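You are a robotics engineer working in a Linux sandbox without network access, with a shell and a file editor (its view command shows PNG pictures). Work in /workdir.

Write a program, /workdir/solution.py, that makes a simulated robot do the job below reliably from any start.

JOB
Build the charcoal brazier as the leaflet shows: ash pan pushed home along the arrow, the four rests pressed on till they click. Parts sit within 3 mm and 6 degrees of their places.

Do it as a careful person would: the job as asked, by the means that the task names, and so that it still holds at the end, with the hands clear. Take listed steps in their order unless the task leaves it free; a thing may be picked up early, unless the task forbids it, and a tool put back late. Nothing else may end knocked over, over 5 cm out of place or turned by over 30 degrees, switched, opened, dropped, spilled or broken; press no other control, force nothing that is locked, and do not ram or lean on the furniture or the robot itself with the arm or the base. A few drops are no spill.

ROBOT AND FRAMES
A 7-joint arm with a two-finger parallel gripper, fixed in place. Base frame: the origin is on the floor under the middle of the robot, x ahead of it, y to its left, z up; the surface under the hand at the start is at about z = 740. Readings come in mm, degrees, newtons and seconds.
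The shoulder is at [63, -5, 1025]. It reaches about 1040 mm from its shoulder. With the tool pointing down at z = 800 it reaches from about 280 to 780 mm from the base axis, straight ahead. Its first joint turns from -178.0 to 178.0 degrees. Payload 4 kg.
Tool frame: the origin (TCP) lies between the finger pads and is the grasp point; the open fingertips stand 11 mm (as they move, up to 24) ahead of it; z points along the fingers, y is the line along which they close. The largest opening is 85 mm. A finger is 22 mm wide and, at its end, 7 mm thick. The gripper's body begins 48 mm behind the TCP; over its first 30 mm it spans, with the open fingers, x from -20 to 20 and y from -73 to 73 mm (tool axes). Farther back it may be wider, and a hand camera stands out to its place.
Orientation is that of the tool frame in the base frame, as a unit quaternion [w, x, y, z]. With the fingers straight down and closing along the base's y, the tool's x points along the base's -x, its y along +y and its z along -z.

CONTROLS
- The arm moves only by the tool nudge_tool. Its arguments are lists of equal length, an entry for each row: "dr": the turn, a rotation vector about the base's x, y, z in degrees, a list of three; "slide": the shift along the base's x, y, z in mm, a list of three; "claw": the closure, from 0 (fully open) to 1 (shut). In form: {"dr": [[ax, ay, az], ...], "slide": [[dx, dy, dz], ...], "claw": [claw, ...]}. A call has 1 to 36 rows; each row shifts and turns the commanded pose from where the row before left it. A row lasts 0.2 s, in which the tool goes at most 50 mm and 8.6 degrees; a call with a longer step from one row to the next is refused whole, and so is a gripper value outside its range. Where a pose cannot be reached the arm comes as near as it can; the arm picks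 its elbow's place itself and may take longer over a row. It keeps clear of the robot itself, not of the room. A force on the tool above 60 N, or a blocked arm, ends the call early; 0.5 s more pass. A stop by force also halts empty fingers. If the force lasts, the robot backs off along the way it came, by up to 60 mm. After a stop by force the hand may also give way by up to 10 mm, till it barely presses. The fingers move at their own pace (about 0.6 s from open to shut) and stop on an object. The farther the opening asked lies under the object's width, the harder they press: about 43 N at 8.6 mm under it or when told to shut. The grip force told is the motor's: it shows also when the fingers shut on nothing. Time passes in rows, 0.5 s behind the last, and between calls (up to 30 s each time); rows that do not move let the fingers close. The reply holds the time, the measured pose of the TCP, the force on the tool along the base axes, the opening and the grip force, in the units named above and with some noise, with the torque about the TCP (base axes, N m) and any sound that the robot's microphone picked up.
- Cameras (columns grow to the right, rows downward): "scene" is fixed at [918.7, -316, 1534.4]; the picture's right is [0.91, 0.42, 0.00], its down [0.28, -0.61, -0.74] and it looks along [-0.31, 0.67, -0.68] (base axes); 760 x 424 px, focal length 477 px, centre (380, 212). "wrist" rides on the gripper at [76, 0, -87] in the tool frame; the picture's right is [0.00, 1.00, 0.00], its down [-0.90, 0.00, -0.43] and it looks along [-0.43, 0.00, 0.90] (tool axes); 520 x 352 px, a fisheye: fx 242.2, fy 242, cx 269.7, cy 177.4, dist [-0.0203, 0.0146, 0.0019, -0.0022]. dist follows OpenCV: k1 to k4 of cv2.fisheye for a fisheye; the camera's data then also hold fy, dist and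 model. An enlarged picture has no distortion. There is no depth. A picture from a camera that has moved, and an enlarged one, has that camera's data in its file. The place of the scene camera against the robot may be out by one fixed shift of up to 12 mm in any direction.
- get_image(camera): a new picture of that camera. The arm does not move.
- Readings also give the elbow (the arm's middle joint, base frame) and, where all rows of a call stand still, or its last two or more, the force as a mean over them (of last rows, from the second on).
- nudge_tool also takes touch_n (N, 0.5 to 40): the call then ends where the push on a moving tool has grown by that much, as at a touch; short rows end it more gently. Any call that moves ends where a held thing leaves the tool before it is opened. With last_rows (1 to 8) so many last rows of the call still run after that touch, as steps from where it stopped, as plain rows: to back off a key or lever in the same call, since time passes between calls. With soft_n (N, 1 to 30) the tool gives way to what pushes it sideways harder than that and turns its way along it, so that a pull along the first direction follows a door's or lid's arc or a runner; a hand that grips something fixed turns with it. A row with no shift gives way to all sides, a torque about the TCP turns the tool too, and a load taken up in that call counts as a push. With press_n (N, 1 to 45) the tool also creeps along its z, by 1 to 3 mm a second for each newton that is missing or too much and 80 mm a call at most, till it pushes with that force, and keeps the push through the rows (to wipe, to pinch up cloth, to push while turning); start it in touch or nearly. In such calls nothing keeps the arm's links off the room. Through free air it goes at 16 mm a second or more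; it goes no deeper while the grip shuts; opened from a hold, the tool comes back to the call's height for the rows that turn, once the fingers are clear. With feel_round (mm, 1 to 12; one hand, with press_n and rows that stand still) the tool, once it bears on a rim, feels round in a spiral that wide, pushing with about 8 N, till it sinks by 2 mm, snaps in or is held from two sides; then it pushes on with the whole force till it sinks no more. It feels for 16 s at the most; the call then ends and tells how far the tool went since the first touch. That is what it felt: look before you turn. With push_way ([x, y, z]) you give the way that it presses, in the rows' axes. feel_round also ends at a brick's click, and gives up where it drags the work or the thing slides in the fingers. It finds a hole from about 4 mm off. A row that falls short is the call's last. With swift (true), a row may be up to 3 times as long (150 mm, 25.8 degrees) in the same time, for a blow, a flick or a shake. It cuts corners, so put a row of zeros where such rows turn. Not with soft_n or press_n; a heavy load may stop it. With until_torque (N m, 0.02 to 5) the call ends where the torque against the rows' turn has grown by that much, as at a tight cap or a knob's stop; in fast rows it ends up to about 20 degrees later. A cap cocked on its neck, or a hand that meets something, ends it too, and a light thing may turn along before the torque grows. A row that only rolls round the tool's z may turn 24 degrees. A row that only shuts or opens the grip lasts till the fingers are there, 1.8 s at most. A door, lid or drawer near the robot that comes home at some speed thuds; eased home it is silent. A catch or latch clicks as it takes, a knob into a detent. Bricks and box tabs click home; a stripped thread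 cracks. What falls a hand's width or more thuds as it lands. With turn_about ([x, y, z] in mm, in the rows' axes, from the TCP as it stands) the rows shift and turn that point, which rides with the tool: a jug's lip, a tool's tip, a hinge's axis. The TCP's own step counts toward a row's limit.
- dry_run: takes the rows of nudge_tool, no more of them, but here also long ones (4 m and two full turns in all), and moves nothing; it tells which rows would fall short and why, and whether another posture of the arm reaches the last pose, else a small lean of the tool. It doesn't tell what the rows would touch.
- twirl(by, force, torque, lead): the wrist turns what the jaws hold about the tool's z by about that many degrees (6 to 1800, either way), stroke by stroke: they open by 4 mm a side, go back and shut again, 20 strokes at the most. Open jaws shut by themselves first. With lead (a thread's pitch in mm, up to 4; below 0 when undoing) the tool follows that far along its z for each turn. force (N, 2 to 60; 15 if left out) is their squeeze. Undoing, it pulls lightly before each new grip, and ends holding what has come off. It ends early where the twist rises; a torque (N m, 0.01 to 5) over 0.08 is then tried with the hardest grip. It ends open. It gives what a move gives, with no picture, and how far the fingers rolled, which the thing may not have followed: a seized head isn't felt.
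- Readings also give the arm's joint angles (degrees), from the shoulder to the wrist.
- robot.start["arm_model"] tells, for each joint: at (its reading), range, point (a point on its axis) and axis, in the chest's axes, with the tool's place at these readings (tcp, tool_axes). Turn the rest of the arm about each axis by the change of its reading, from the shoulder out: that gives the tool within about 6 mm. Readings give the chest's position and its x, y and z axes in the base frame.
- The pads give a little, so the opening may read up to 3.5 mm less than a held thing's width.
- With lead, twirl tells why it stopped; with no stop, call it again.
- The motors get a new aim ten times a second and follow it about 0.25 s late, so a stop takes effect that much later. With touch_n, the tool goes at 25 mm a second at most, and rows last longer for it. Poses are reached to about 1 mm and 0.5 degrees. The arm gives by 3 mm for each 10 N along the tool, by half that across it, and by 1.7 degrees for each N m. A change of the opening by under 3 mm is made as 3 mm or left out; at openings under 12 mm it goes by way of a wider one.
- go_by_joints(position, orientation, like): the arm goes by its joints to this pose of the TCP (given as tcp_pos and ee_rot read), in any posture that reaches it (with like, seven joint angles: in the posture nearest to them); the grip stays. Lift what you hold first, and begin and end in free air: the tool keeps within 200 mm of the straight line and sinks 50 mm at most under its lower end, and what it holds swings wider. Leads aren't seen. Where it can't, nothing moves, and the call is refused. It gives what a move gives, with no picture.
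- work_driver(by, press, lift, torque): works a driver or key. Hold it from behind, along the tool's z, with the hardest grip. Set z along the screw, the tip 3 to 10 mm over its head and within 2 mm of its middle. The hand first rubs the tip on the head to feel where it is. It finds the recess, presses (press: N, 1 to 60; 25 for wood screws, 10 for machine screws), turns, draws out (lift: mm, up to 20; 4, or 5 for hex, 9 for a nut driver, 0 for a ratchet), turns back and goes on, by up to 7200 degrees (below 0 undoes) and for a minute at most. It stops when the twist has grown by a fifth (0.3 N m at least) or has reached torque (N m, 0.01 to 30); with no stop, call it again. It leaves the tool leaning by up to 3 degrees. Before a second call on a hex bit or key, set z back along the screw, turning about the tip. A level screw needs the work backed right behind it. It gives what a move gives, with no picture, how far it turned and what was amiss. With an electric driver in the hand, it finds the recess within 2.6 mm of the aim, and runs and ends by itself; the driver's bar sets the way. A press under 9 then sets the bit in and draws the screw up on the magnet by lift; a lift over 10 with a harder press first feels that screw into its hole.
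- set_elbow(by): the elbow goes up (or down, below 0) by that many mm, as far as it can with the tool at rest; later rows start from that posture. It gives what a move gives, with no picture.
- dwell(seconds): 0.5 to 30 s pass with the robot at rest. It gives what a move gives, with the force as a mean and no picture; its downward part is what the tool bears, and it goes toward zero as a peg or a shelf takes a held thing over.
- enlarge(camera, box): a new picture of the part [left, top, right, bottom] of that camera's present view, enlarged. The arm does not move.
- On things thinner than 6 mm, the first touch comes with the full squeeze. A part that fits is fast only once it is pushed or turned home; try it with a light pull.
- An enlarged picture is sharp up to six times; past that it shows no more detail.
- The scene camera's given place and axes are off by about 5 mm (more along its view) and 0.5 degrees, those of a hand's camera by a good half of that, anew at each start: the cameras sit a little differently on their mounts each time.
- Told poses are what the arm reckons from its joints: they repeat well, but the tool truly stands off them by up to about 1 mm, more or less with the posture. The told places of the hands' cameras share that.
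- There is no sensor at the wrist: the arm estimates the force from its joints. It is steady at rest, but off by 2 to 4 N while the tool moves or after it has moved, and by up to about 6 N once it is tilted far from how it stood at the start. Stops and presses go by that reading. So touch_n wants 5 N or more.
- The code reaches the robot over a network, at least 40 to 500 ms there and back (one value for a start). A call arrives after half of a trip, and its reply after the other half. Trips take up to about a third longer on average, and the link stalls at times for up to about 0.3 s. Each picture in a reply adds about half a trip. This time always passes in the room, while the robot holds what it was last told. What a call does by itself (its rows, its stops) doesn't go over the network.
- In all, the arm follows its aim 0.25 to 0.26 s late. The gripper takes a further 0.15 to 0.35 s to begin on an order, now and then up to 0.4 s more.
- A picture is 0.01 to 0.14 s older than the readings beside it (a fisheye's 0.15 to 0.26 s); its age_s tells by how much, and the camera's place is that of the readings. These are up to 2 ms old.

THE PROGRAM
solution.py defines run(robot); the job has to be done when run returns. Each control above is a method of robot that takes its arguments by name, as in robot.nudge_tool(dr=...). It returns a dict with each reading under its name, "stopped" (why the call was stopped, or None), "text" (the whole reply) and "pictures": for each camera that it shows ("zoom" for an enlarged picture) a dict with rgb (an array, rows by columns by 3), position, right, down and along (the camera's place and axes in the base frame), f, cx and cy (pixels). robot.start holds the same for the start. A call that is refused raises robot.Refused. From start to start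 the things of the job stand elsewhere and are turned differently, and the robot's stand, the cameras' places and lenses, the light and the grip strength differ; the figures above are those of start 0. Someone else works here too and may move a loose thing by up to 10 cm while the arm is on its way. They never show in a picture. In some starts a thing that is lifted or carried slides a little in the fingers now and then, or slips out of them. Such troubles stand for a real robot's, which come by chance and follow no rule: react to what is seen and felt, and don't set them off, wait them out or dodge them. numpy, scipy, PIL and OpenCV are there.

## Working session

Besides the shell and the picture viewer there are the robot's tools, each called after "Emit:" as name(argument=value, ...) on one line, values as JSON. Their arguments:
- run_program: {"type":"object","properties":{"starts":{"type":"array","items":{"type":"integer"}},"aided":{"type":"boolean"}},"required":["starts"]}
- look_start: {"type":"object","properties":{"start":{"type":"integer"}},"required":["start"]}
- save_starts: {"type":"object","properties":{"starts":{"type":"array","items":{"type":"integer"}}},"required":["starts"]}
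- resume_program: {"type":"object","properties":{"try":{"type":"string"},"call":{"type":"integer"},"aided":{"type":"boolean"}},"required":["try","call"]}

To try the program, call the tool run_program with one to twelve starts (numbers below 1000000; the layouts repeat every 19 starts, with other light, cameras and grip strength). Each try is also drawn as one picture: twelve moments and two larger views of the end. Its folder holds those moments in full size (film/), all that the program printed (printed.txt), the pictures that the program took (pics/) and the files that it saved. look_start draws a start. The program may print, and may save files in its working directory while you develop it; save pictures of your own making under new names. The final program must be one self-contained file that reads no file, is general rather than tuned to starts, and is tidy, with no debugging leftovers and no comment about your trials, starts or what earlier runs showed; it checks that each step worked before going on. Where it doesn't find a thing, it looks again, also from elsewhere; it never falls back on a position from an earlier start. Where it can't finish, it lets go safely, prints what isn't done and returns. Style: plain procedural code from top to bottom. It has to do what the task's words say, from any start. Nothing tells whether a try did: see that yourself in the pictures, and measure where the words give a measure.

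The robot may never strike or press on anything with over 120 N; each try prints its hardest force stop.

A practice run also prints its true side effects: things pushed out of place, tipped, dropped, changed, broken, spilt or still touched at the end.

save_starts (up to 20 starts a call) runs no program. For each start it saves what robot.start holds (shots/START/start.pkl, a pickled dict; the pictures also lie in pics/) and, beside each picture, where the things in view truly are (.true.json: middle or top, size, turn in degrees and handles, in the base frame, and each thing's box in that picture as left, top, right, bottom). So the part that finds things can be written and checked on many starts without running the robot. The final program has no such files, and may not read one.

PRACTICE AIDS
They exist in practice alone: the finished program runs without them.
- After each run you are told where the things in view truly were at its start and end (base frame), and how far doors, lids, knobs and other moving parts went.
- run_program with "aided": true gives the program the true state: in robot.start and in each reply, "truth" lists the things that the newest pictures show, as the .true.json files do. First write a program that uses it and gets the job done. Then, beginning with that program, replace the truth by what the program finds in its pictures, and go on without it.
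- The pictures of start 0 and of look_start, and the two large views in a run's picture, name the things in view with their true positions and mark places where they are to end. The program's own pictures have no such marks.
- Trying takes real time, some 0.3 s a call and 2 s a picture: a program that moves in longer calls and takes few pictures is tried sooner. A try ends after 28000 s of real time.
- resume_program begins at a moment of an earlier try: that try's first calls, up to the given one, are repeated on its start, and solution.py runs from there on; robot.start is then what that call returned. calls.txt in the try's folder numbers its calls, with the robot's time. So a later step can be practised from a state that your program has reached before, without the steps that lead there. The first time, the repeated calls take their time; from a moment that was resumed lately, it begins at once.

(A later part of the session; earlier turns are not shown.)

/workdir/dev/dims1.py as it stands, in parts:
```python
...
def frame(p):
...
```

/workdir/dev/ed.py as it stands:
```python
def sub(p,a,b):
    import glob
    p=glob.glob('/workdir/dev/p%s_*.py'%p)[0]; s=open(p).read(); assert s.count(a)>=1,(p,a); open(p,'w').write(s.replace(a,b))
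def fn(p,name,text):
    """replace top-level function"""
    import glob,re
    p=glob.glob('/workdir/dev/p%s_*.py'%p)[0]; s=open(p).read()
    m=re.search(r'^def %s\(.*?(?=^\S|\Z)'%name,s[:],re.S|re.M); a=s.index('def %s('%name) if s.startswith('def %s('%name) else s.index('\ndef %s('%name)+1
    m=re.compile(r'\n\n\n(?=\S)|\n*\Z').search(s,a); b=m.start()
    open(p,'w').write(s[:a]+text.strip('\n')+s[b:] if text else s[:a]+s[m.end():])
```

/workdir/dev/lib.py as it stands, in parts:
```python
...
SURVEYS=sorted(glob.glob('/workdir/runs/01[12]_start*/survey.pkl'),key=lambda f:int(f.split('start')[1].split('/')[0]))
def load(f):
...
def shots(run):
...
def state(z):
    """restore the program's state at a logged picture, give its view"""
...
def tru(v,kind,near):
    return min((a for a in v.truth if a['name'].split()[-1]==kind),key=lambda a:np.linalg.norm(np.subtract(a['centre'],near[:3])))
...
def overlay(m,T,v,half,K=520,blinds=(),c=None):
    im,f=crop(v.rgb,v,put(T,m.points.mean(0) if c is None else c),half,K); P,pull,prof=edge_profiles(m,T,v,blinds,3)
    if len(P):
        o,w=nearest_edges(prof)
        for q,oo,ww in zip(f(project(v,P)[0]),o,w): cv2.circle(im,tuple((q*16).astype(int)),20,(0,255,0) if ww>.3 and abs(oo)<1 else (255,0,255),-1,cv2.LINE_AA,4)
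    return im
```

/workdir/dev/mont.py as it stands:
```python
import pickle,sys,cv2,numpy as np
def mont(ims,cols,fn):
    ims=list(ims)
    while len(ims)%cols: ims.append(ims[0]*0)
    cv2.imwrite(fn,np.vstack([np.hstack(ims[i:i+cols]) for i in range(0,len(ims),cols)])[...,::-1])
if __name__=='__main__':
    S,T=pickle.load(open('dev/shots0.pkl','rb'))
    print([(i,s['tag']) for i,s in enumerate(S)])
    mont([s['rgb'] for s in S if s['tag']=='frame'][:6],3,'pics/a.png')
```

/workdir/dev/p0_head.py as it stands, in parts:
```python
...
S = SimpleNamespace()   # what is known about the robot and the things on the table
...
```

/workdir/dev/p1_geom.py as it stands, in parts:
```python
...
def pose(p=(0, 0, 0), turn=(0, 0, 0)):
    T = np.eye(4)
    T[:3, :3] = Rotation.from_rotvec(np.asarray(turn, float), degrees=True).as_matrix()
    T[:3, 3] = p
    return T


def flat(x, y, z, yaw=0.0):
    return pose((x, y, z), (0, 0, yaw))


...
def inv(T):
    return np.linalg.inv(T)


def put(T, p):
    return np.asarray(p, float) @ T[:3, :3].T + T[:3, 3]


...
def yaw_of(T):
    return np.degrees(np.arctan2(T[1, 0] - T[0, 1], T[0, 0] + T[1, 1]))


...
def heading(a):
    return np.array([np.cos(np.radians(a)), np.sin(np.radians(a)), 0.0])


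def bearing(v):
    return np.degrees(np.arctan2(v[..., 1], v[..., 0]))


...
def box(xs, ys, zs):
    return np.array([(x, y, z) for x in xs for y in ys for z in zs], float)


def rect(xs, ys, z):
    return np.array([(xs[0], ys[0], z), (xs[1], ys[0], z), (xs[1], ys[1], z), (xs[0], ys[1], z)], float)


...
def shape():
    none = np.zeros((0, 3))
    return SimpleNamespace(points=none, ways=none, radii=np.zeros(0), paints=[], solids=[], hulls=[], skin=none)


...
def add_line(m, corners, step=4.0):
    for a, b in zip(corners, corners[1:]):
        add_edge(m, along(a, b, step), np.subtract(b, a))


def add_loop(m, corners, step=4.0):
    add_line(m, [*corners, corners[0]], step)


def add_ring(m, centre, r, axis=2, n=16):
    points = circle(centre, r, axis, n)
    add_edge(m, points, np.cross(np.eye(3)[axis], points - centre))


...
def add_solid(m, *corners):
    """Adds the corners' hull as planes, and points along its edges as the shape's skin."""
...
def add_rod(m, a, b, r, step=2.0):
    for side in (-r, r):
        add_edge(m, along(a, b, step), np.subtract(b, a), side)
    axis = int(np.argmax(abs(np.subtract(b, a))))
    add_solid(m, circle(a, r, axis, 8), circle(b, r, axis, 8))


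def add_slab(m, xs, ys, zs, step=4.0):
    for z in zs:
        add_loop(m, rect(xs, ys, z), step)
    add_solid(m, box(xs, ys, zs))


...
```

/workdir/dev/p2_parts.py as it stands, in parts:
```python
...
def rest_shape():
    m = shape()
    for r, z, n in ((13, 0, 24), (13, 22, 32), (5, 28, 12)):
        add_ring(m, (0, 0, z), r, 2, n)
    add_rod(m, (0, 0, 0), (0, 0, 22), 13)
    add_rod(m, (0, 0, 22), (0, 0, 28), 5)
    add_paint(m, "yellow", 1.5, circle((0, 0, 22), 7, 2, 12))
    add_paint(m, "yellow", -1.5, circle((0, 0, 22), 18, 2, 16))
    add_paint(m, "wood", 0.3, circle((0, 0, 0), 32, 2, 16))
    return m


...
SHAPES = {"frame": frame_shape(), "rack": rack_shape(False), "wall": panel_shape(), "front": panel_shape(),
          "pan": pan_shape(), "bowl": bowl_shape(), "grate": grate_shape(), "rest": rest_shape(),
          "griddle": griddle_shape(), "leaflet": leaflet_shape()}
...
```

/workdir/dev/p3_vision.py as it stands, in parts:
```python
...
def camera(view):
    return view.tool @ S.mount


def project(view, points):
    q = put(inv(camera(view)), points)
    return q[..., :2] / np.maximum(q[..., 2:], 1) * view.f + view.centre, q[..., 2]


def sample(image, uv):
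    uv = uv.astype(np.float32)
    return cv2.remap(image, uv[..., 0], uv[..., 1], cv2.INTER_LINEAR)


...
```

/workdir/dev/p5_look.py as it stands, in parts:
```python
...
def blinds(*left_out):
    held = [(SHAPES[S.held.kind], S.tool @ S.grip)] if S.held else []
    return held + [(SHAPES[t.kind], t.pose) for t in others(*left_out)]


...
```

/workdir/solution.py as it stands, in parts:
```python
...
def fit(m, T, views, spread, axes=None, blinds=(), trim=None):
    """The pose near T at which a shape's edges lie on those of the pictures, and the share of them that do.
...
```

View /tmp/a.png

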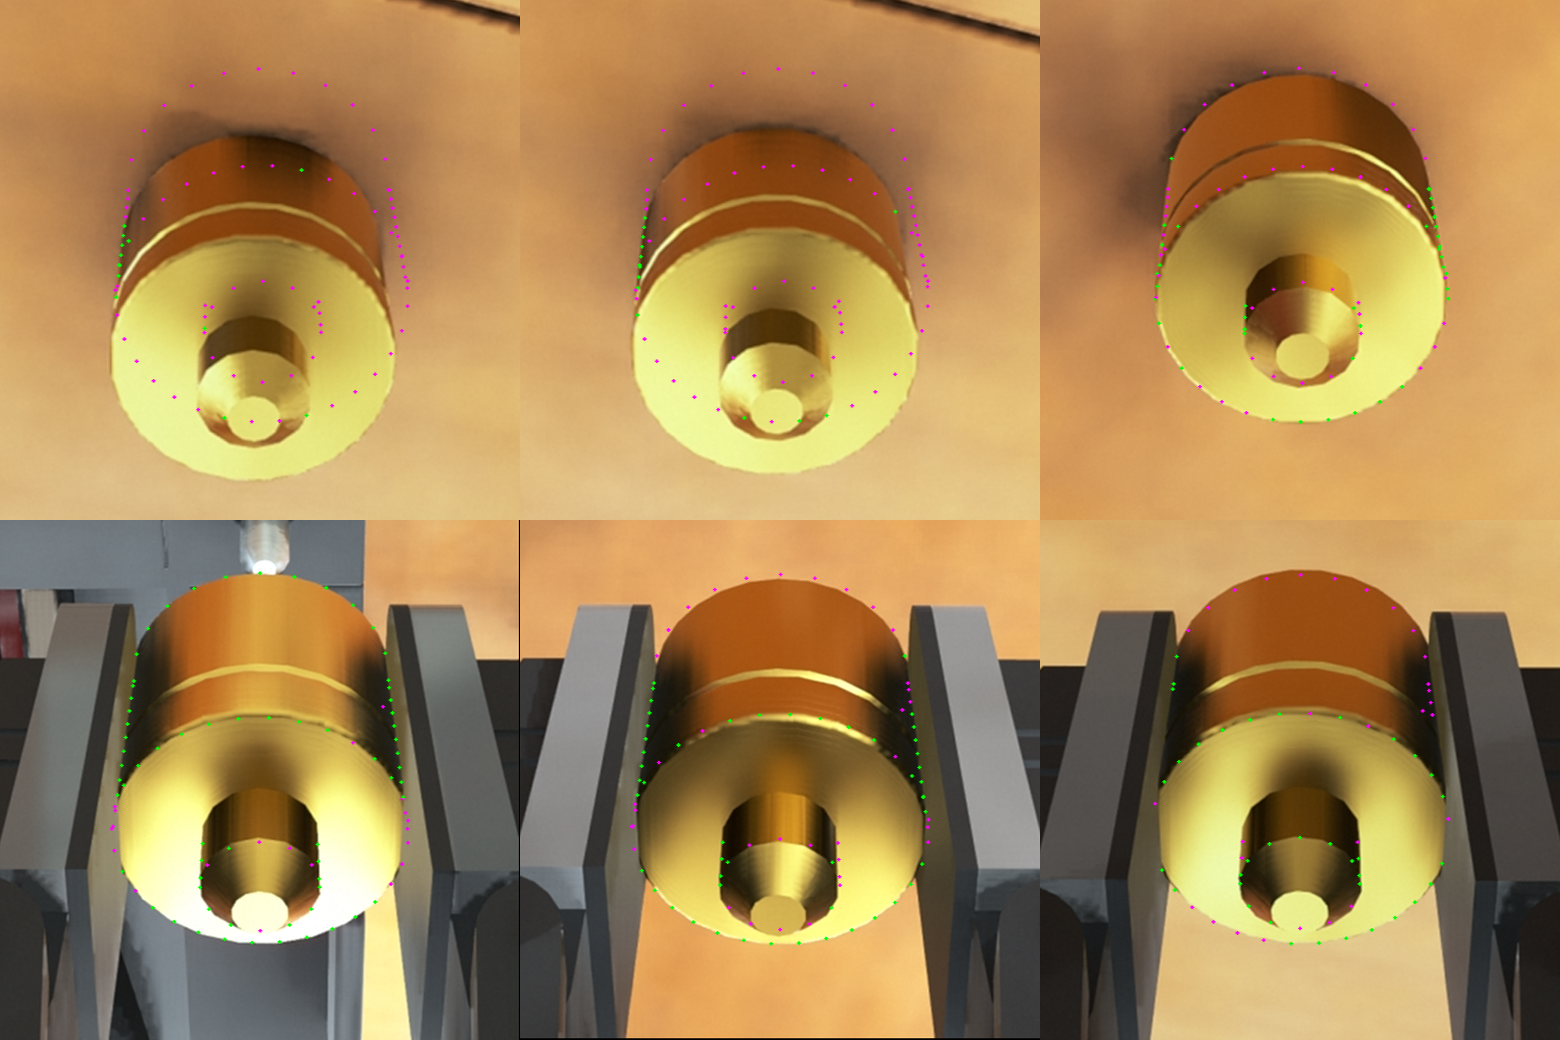

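```bash
cd /workdir; export OMP_NUM_THREADS=1 OPENBLAS_NUM_THREADS=1; python - <<'E'
exec(open('/workdir/dev/lib.py').read())
for run,ids in (('013_start8',(66,75,41,84)),('013_start4',None)):
  Z=shots(run)
  if ids is None: ids=[i for i,z in enumerate(Z) if not z['held'] and z['f']>900][:3]
  for i in ids:
    v=state(Z[i]); t=min((t for t in S.things if t.kind=='rest'),key=lambda t:np.linalg.norm(t.pose[:2,3]-S.tool[:2,3])); c=np.array([*tru(v,'rest',t.pose[:3,3])['centre'][:2],740.])
    G=np.sqrt((cv2.Sobel(v.tone,-1,1,0)**2+cv2.Sobel(v.tone,-1,0,1)**2).sum(2)); G=cv2.GaussianBlur(np.minimum(G,120),(0,0),1)
    e=bearing(camera(v)[:3,3]-c)
    def ring(c,r,z,a0=-180,a1=180): return sample(G,project(v,(c+(0,0,z)+r*np.array([heading(e+a) for a in np.linspace(a0,a1,60)]))[None])[0]).mean()
    # axis from foot arc (r13) + tip
    b=max((ring(c+(x,y,0),13,0,-75,75)+max(ring(c+(x,y,0),r,z) for r in(12,12.3,12.6) for z in (21.5,22)),x,y) for x in np.arange(-2,2,.15) for y in np.arange(-2,2,.15)); c=c+(b[1],b[2],0); s='%d dc %.1f %.1f'%(i,b[1],b[2])
    for nm,rs,zs,a in (('foot',(12.5,13.5),(-.5,.5),75),('groove',(12,13.5),(12,17),85),('top',(11.5,13.2),(20.5,23),180),('sbase',(4.6,5.4),(21,23),70),('stop',(4.5,5.4),(26,29.5),180),('tip',(1.5,3),(30,33),180)):
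        q=max((ring(c,r,z,-a,a),r,z) for r in np.arange(*rs,.1) for z in np.arange(*zs,.1)); s+=' | %s r%.1f z%.1f (%d)'%(nm,q[1],q[2],q[0])
    print(s)
E
```

```text
recal 013_start8 [514.36 303.15] 0.9532248973846436 [ 80.21   0.3  -85.82]
66 dc -0.5 0.1 | foot r13.0 z-0.1 (86) | groove r13.0 z14.8 (104) | top r12.9 z21.1 (90) | sbase r4.9 z21.5 (104) | stop r5.0 z27.5 (96) | tip r2.3 z30.6 (97)
75 dc 0.2 -0.5 | foot r13.0 z0.4 (77) | groove r12.8 z14.9 (100) | top r12.9 z21.5 (89) | sbase r4.7 z21.5 (107) | stop r5.0 z27.9 (95) | tip r2.3 z31.0 (97)
41 dc -0.2 -0.1 | foot r13.0 z-0.2 (107) | groove r12.9 z14.5 (98) | top r12.9 z21.1 (95) | sbase r4.9 z21.3 (81) | stop r5.0 z27.4 (96) | tip r2.3 z30.5 (94)
84 dc 0.4 -0.7 | foot r13.1 z0.2 (78) | groove r12.8 z14.3 (99) | top r12.9 z21.1 (91) | sbase r4.8 z21.2 (106) | stop r5.0 z27.5 (98) | tip r2.3 z30.6 (96)
recal 013_start4 [540.17 380.06] 0.9494582414627075 [ 75.    -0.58 -88.57]
88 dc 0.1 -0.8 | foot r12.9 z-0.2 (77) | groove r12.8 z15.3 (80) | top r12.8 z21.6 (93) | sbase r4.8 z21.3 (103) | stop r4.9 z27.9 (92) | tip r2.3 z30.8 (85)
91 dc -0.1 -1.0 | foot r12.9 z-0.2 (78) | groove r12.8 z15.6 (82) | top r12.8 z21.7 (95) | sbase r4.9 z21.7 (106) | stop r5.0 z27.7 (97) | tip r2.3 z30.8 (92)
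100 dc 0.1 -1.0 | foot r12.9 z-0.4 (78) | groove r12.8 z15.4 (85) | top r12.8 z21.5 (97) | sbase r4.8 z21.2 (108) | stop r5.0 z27.6 (100) | tip r2.3 z30.6 (95)
```

```bash
cd /workdir; export OMP_NUM_THREADS=1 OPENBLAS_NUM_THREADS=1; python - <<'E'
import sys; sys.path.insert(0,'dev')
from ed import *
sub(2,'''    for r, z, n in ((13, 0, 24), (13, 22, 32), (5, 28, 12)):
        add_ring(m, (0, 0, z), r, 2, n)
    add_rod(m, (0, 0, 0), (0, 0, 22), 13)
    add_rod(m, (0, 0, 22), (0, 0, 28), 5)
''','''    for r, z, n in ((13, 0, 32), (12.9, 21.3, 40), (4.9, 21.3, 14), (5, 27.6, 16), (2.3, 30.7, 8)):
        add_ring(m, (0, 0, z), r, 2, n)
    add_rod(m, (0, 0, 0), (0, 0, 21.2), 12.9, 4)
    add_rod(m, (0, 0, 21.3), (0, 0, 27.5), 4.9, 3)
''')
E
python - <<'E'
exec(open('/workdir/dev/lib.py').read())
Z=shots('013_start8'); ims=[]
for i in (69,37,76,42):
    v=state(Z[i]); T=S.tool@S.grip; T,sh=fit(SHAPES['rest'],T,[v],(3,2,3,0,0,0),axes=S.tool); print(i,(inv(S.tool)@T)[:3,3],sh)
for i in (45,43,39,46,51,52):
    v=state(Z[i]); a=tru(v,'pan',S.tool[:3,3]); T=flat(*a['centre'][:2],a['foot_top_z'][0],a['yaw'])
    if i>50: T=S.frame.pose@flat(0,0,0); T=flat(514.36,303.15,740,yaw_of(T))@flat(0,-27,18)
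    U,sh=fit(SHAPES['pan'],T,[v],(2,2,0,0,0,2),blinds=blinds(*[t for t in S.things if t.kind=='pan'])); print(i,a,(inv(T)@U)[:2,3],sh)
    ims.append(overlay(SHAPES['pan'],T,v,95 if i<50 else 60,c=(0,0,15) if i<50 else (0,-55,18)))
mont(ims,3,'/tmp/a.png')
E
```

```text
recal 013_start8 [514.36 303.15] 0.9532248973846436 [ 80.21   0.3  -85.82]
69 [-2.07 -0.01 26.32] 0.5566280484199524
37 [-3.42 -0.04 27.54] 0.39228203892707825
76 [-1.03 -0.11 26.52] 0.5393524765968323
42 [-0.22 -0.09 26.38] 0.6102028489112854
45 {'name': 'ash pan', 'centre': [545.0, 66.0, 757.0], 'size': [106.0, 153.0, 35.0], 'yaw': -42.0, 'tilt': 0, 'foot_top_z': [740.0, 775.0]} [-0.51 -0.5 ] 0.7836244106292725
43 {'name': 'ash pan', 'centre': [545.0, 66.0, 757.0], 'size': [106.0, 153.0, 35.0], 'yaw': -42.0, 'tilt': 0, 'foot_top_z': [740.0, 775.0]} [-0.87  1.83] 0.7223153114318848
39 {'name': 'ash pan', 'centre': [545.0, 66.0, 757.0], 'size': [106.0, 153.0, 35.0], 'yaw': -42.0, 'tilt': 0, 'foot_top_z': [740.0, 775.0]} [ 0.05 -0.75] 0.6580849885940552
46 {'name': 'ash pan', 'centre': [542.0, 67.0, 787.0], 'size': [106.0, 153.0, 35.0], 'yaw': -42.0, 'tilt': 1, 'foot_top_z': [769.0, 805.0]} [0.45 2.1 ] 0.7674418687820435
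51 {'name': 'ash pan', 'centre': [498.0, 282.0, 775.0], 'size': [106.0, 153.0, 35.0], 'yaw': -41.0, 'tilt': 0, 'foot_top_z': [758.0, 793.0]} [-0.75  2.14] 0.692088782787323
52 {'name': 'ash pan', 'centre': [498.0, 282.0, 775.0], 'size': [106.0, 153.0, 35.0], 'yaw': -41.0, 'tilt': 0, 'foot_top_z': [758.0, 793.0]} [0.86 2.53] 0.7820426225662231
```

View /tmp/a.png

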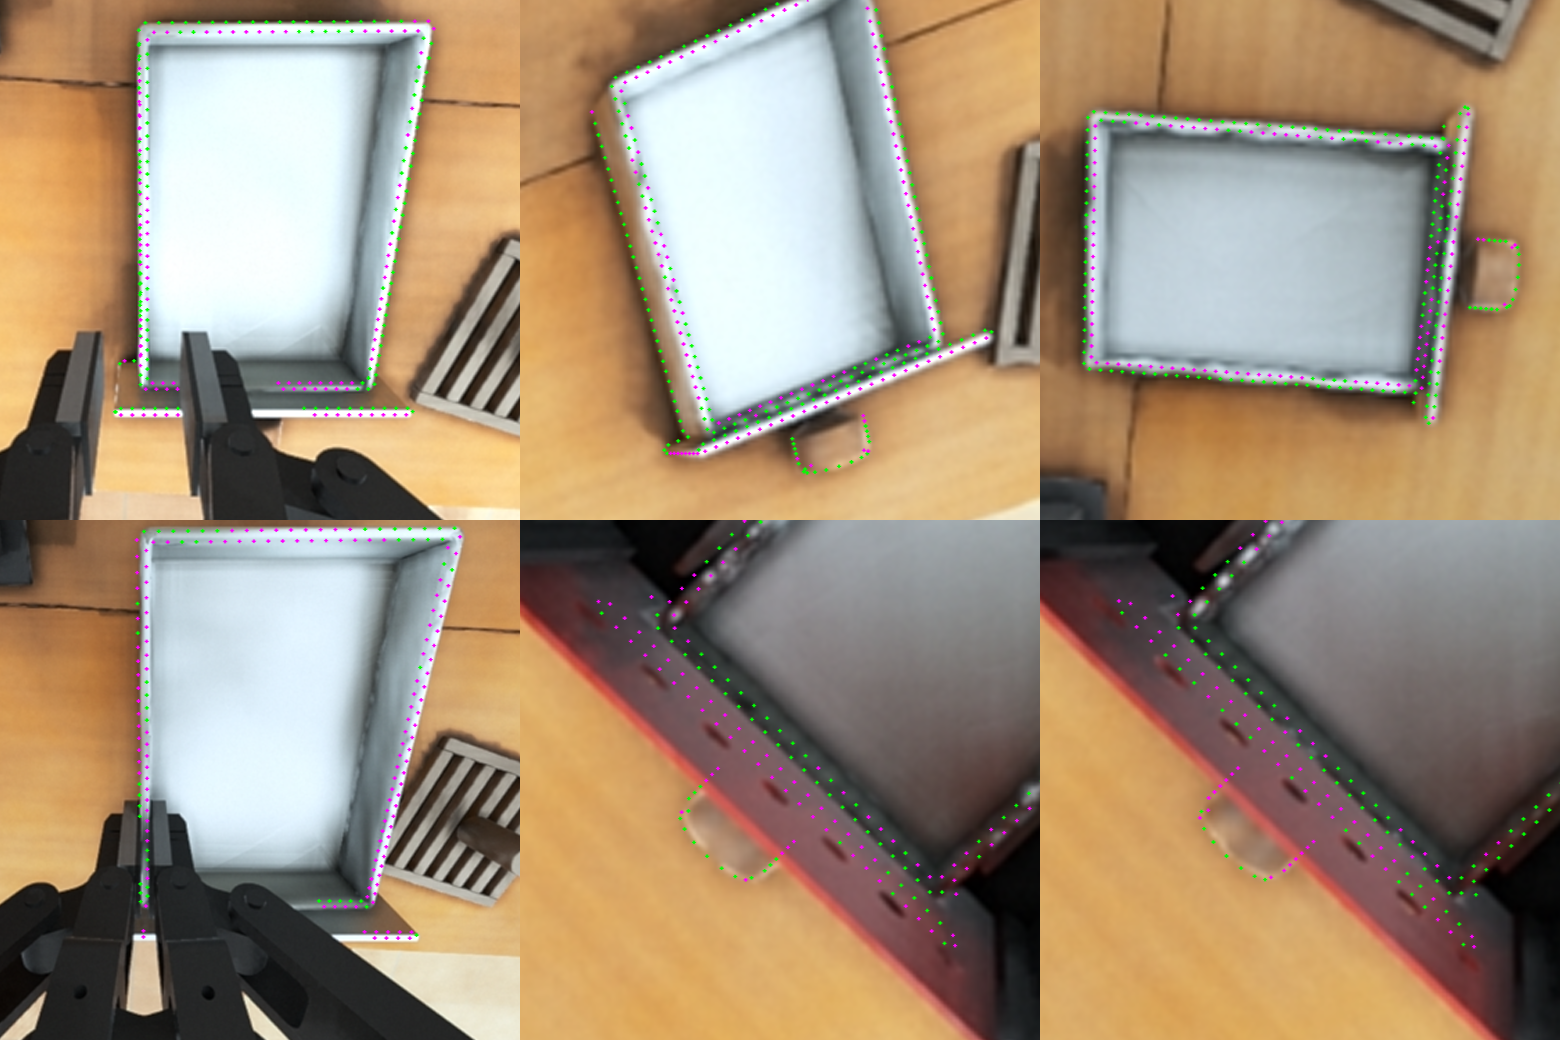

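```bash
cd /workdir; export OMP_NUM_THREADS=1 OPENBLAS_NUM_THREADS=1; cat > dev/t_pan.py <<'E'
exec(open('/workdir/dev/lib.py').read())
def variant(inner,near,floor,plate=(-51.7,-49),far=76.5):
    m=shape()
    for z in (0,24):
        add_line(m,[(-44,-48,z),(-44,far,z),(44,far,z),(44,-48,z)]+[(-44,-48,z)]*near)
    if inner: add_line(m,[(-41.4,-45.4,24),(-41.4,far-2.6,24),(41.4,far-2.6,24),(41.4,-45.4,24)]+[(-41.4,-45.4,24)]*near)
    if floor:
        add_loop(m,rect((-41.4,41.4),(-45.4,far-2.6),2.6))
        for xs,ys in (((-44,-41.4),(-48,far)),((41.4,44),(-48,far)),((-44,44),(far-2.6,far)),((-44,44),(-48,-45.4))): add_solid(m,box(xs,ys,(0,24)))
        add_solid(m,box((-44,44),(-48,far),(0,2.6)))
    else: add_solid(m,box((-44,44),(-48,far),(0,24)))
    add_slab(m, (-53, 53), plate, (0, 35))
    for x in (-53, 53): add_line(m, [(x, plate[0], 0), (x, plate[0], 35)])
    add_rod(m, (0, -62, 19), (0, -74, 19), 12)
    add_ring(m, (0, -76.5, 19), 11, 1)
    return m
cases=[]
for run in ('013_start8','013_start4'):
    Z=shots(run); F=None
    for i,z in enumerate(Z):
        a=[a for a in z['truth'] if 'pan' in a['name']]
        if not a or i<8 or z['held']=='pan': continue
        v=state(z); a=a[0]; T=flat(*a['centre'][:2],a['foot_top_z'][0],a['yaw']); uv=project(v,put(T,SHAPES['pan'].bounds))[0]
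        if (uv<0).any() or (uv>520).any(): continue
        if any(t.kind=='bowl' and t.state!='loose' for t in S.things) or z['held']=='bowl': continue
        cases.append((z,T,a['foot_top_z'][0]>745))
print(len(cases))
for f in SURVEYS[:10]:
    n,V,T=load(f); P=T['frame'][0]
    P,_=fit(SHAPES['frame'],P,V[5:],(3,3,0,0,0,2),trim=(3.5,3.5,3.5,.3,.3,.3))
    for v in V[5:]:
        uv=project(v,put(T['pan'][0],SHAPES['pan'].bounds))[0]
        if (uv>0).all() and (uv<520).all(): cases.append(((v,S.mount),T['pan'][0],False))
print(len(cases))
for args in [(1,1,0),(0,1,0),(0,0,0),(1,0,0),(0,0,1),(1,0,1),(1,0,0,(-52,-49)),(0,0,0,(-52,-49)),(1,0,0,(-51.2,-48.2)),(0,0,0,(-51.2,-48.2))]:
    m=variant(*args); E=[]; I=[]
    for z,T,inside in cases:
        if isinstance(z,tuple): v,S.mount=z; b=[]
        else: v=state(z); b=blinds(*[t for t in S.things if t.kind=='pan'])
        U,sh=fit(m,T@flat(1,-1,0,1),[v],(3,3,0,0,0,2),blinds=b); (I if inside else E).append([*(inv(T)@U)[:2,3],sh])
    E=np.array(E); print(args,'mean',E.mean(0),'sd',E.std(0),'inside',np.array(I).round(1).tolist())
E
python dev/t_pan.py
```

```text
recal 013_start8 [514.36 303.15] 0.9532248973846436 [ 80.21   0.3  -85.82]
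recal 013_start4 [540.17 380.06] 0.9494582414627075 [ 75.    -0.58 -88.57]
36
37
(1, 1, 0) mean [-0.67  0.52  0.75] sd [0.83 1.18 0.08] inside [[-2.0, 1.8, 0.7], [-0.4, 2.3, 0.8], [1.0, -1.0, 0.0], [-0.1, -1.1, 0.7], [-0.0, 1.7, 0.8], [0.8, 4.7, 0.6]]
(0, 1, 0) mean [-0.57 -0.27  0.84] sd [0.67 0.72 0.07] inside [[0.3, 1.8, 0.8], [2.5, 2.3, 0.8], [1.0, -1.0, 0.0], [4.1, 3.8, 0.4], [4.0, 1.8, 0.6], [0.7, 4.7, 0.6]]
(0, 0, 0) mean [-0.57 -0.26  0.86] sd [0.67 0.72 0.08] inside [[0.3, 1.8, 0.8], [2.5, 2.3, 0.8], [1.0, -1.0, 0.0], [4.1, 3.8, 0.5], [4.0, 1.9, 0.7], [0.7, 4.8, 0.7]]
(1, 0, 0) mean [-0.67  0.02  0.77] sd [0.83 0.95 0.06] inside [[-2.0, 1.8, 0.7], [-0.4, 2.3, 0.8], [1.0, -1.0, 0.0], [-0.1, -1.2, 0.7], [-0.1, 1.8, 0.8], [0.8, 4.8, 0.7]]
(0, 0, 1) mean [-0.58 -0.34  0.83] sd [0.69 0.86 0.06] inside [[-5.2, 1.6, 0.5], [2.6, 2.0, 0.7], [1.0, -1.0, 0.0], [4.0, -0.8, 0.7], [3.8, 1.4, 0.6], [-1.1, 4.7, 0.6]]
(1, 0, 1) mean [-0.64 -0.16  0.77] sd [0.94 0.72 0.06] inside [[5.7, 1.9, 0.6], [2.3, 2.2, 0.7], [1.0, -1.0, 0.0], [4.1, -4.2, 0.6], [3.9, 1.6, 0.5], [-1.6, 4.7, 0.6]]
(1, 0, 0, (-52, -49)) mean [-0.68 -0.01  0.78] sd [0.83 0.85 0.06] inside [[-2.0, 1.8, 0.7], [-0.4, 2.3, 0.8], [1.0, -1.0, 0.0], [-0.1, -1.2, 0.7], [-0.1, 1.8, 0.8], [0.8, 4.6, 0.7]]
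(0, 0, 0, (-52, -49)) mean [-0.68 -0.12  0.86] sd [0.84 0.77 0.08] inside [[0.3, 1.8, 0.8], [2.5, 2.3, 0.8], [1.0, -1.0, 0.0], [4.1, 3.7, 0.5], [4.0, 1.9, 0.7], [0.8, 4.7, 0.7]]
(1, 0, 0, (-51.2, -48.2)) mean [-0.67 -0.6   0.76] sd [0.82 0.91 0.06] inside [[-2.0, 1.9, 0.8], [-0.4, 2.3, 0.8], [1.0, -1.0, 0.0], [-0.2, 3.5, 0.7], [-0.0, 1.7, 0.8], [0.8, 3.9, 0.7]]
(0, 0, 0, (-51.2, -48.2)) mean [-0.67 -0.84  0.83] sd [0.83 0.72 0.09] inside [[0.3, 1.9, 0.8], [2.5, 2.3, 0.8], [1.0, -1.0, 0.0], [4.0, 3.8, 0.6], [4.0, 1.7, 0.7], [0.7, 3.9, 0.7]]
```

```bash
cd /workdir; ls dev; wc -l dev/p*.py; cat dev/mk.sh; cat dev/ed.py; cat dev/wrap.py
```

```text
P.pkl
dims1.py
dims2.py
dims3.py
ed.py
exp1.py
exp1b.py
exp2b.py
exp3b.py
explib.py
fitdims.py
grip.pkl
grip.py
lay.py
leaf.py
lib.py
mk.sh
mock.py
mont.py
old_geom.py
old_motion.py
p0_head.py
p1_geom.py
p2_parts.py
p3_vision.py
p4_motion.py
p5_look.py
p6_plan.py
p7_job.py
shots0.pkl
shots8.pkl
stock_0.pkl
stock_1.pkl
stock_10.pkl
stock_11.pkl
stock_12.pkl
stock_13.pkl
stock_14.pkl
stock_15.pkl
stock_2.pkl
stock_3.pkl
stock_4.pkl
stock_5.pkl
stock_7.pkl
stock_9.pkl
t_cal.py
t_dbg.py
t_pan.py
t_red.py
t_rests.py
t_search.py
t_stock.py
t_work.py
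tri.py
trims.pkl
wrap.py
   37 dev/p0_head.py
  205 dev/p1_geom.py
  230 dev/p2_parts.py
  220 dev/p3_vision.py
  171 dev/p4_motion.py
  188 dev/p5_look.py
  129 dev/p6_plan.py
  281 dev/p7_job.py
 1461 total
#!/bin/sh
# mk.sh [dev]
cd /workdir; cat dev/p[0-9]_*.py > solution.py
[ "$1" = dev ] && cat dev/wrap.py >> solution.py
python -c "import ast;ast.parse(open('solution.py').read())"
def sub(p,a,b):
    import glob
    p=glob.glob('/workdir/dev/p%s_*.py'%p)[0]; s=open(p).read(); assert s.count(a)>=1,(p,a); open(p,'w').write(s.replace(a,b))
def fn(p,name,text):
    """replace top-level function"""
    import glob,re
    p=glob.glob('/workdir/dev/p%s_*.py'%p)[0]; s=open(p).read()
    m=re.search(r'^def %s\(.*?(?=^\S|\Z)'%name,s[:],re.S|re.M); a=s.index('def %s('%name) if s.startswith('def %s('%name) else s.index('\ndef %s('%name)+1
    m=re.compile(r'\n\n\n(?=\S)|\n*\Z').search(s,a); b=m.start()
    open(p,'w').write(s[:a]+text.strip('\n')+s[b:] if text else s[:a]+s[m.end():])


# ================================================================ DEV WRAPPER
import pickle, time, traceback
np.set_printoptions(precision=1, suppress=True, linewidth=200)
LOG = open("log.txt", "w")
SHOTS = []
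TRUTH = {"t": []}
def P(*a):
    print("%5.0f" % S.reply.get("time_s", -1), *a, file=LOG, flush=True)
def true_pose(t):
    """nearest truth entry -> error of bbox centre in base axes, yaw error, tilt"""
    return None
def terr(kind, T):
    b = put(T, SHAPES[kind].skin); c = put(T, (0, 0, 0)) ; mid = put(T, (SHAPES[kind].low + SHAPES[kind].high) / 2)
    ts = [a for a in TRUTH["t"] if a["name"].split()[-1] == kind]
    if not ts: return "-"
    a = min(ts, key=lambda a: np.linalg.norm(np.subtract(a["centre"], mid)))
    return "err %s yaw %.1f truetilt %s esttilt %.1f" % (mid - a["centre"], wrap(yaw_of(T) - a["yaw"], PERIOD[kind] or 1e-3), a.get("tilt"), tilt_of(T))
class Spy:
    def __init__(s, r): s.r = r; s.Refused = r.Refused; s.start = r.start; s.n = 0
    def __getattr__(s, name):
        def call(**k):
            s.n += 1
            r = getattr(s.r, name)(**k)
            if name == "enlarge":
                TRUTH["t"] = r.get("truth") or []
                z = dict(r["pictures"]["zoom"], tool=S.tool, gap=S.gap, mount=S.mount, truth=TRUTH["t"], grip=getattr(S, "grip", None), held=S.held and S.held.kind,
                         things=[(t.kind, t.state, t.pose, t.site) for t in S.things], call=s.n)
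                z["rgb"] = cv2.imencode(".png", z["rgb"])[1]
                SHOTS.append(z)
            elif name == "nudge_tool":
                if r["stopped"] or r.get("heard") or "touch_n" in k or VERBOSE:
                    P("    #%d" % s.n, "rows", len(k["dr"]), "tcp", np.array(r["tcp_pos"]), "F", np.array(r["contact_force"]), "gap", r["finger_gap"], "touch", k.get("touch_n"), r["stopped"] or "", r.get("heard") or "")
            return r
        return call
VERBOSE = False
def _trace(name, after=None, before=None):
    f = globals()[name]
    def g(*a, **k):
        if before: P(name, before(*a, **k))
        try:
            r = f(*a, **k)
        except Trouble as e:
            if not getattr(e, "seen", 0): P("!!", name, "#%d" % S.robot.n, e); e.seen = 1
            raise
        if after: P("  " + name, after(r, *a, **k))
        return r
    globals()[name] = g
_fit = fit
def fit(m, T, views, spread, axes=None, blinds=(), trim=None):
    r = _fit(m, T, views, spread, axes, blinds, trim); S.shares = (getattr(S, "shares", []) + [round(r[1], 2)])[-3:]; S.lastfit = r[0]; return r
def sh(): 
    s, S.shares = getattr(S, "shares", []), []
    return "pic%d share %s" % (len(SHOTS) - 1, s)
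def six(D): return np.r_[D[:3, 3], turn_of(D)]
_trace("take_stock", lambda r: "\n" + "\n".join("        %s %s %s" % (t.kind, polar(t.pose)[:2], terr(t.kind, t.pose)) for t in S.things) + " mount %s" % six(inv(mount_of(S.lens, S.home)) @ S.mount))
_trace("install", before=lambda k, s: "======== %s #%d" % (k, S.robot.n))
_trace("confirm", lambda r, t, v: "%s %s %s %s" % (t.kind, r, sh(), terr(t.kind, t.pose)))
_trace("spot", lambda r, t, v, a: "%s %s %s %s" % (t.kind, r, sh(), terr(t.kind, t.pose)))
_trace("grasp", lambda r, t, g: "%s %s gap %.1f lean %d j7 %.0f" % (t.kind, r, S.gap, g.lean, S.reply["joint angles"][6]))
_trace("shift", before=lambda t, p: "%s lifts=%s %.0fmm %.0fdeg blockers %s" % (t.kind, p.grip.lifts, *apart(t.pose, p.way[0]), [b.kind for b in p.blockers]))
_gauge = gauge
def gauge():
    g = S.grip
    try: _gauge()
    finally: P("  gauge", sh(), "moved", six(S.grip @ inv(g)), terr(S.held.kind, S.tool @ S.grip))
_trace("feel", lambda r, *a, **k: "short %.1f" % r)
_aim = aim
def aim(T):
    n = S.robot.n; _aim(T)
    if S.robot.n - n > 1: P("  aim calls", S.robot.n - n, "left %.2f %.2f" % apart(S.tool, T))
_trace("sits", lambda r, part, site: "%s %s off %s | %s" % (r, sh(), six(inv(S.frame.pose @ site) @ S.lastfit), terr(part.kind, S.lastfit)))
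for _n in ("seek", "recover", "push_home", "line_up", "set_down"): _trace(_n, before=lambda *a: "#%d" % S.robot.n)
for _n in ("move", "calibrate", "plan_elsewhere", "plan_frame"): _trace(_n)
_run = run
def run(robot):
    S.reply = robot.start
    try:
        _run(Spy(robot))
    except Exception:
        traceback.print_exc(); traceback.print_exc(file=LOG)
    finally:
        P("END"); pickle.dump(SHOTS, open("shots.pkl", "wb"))
```

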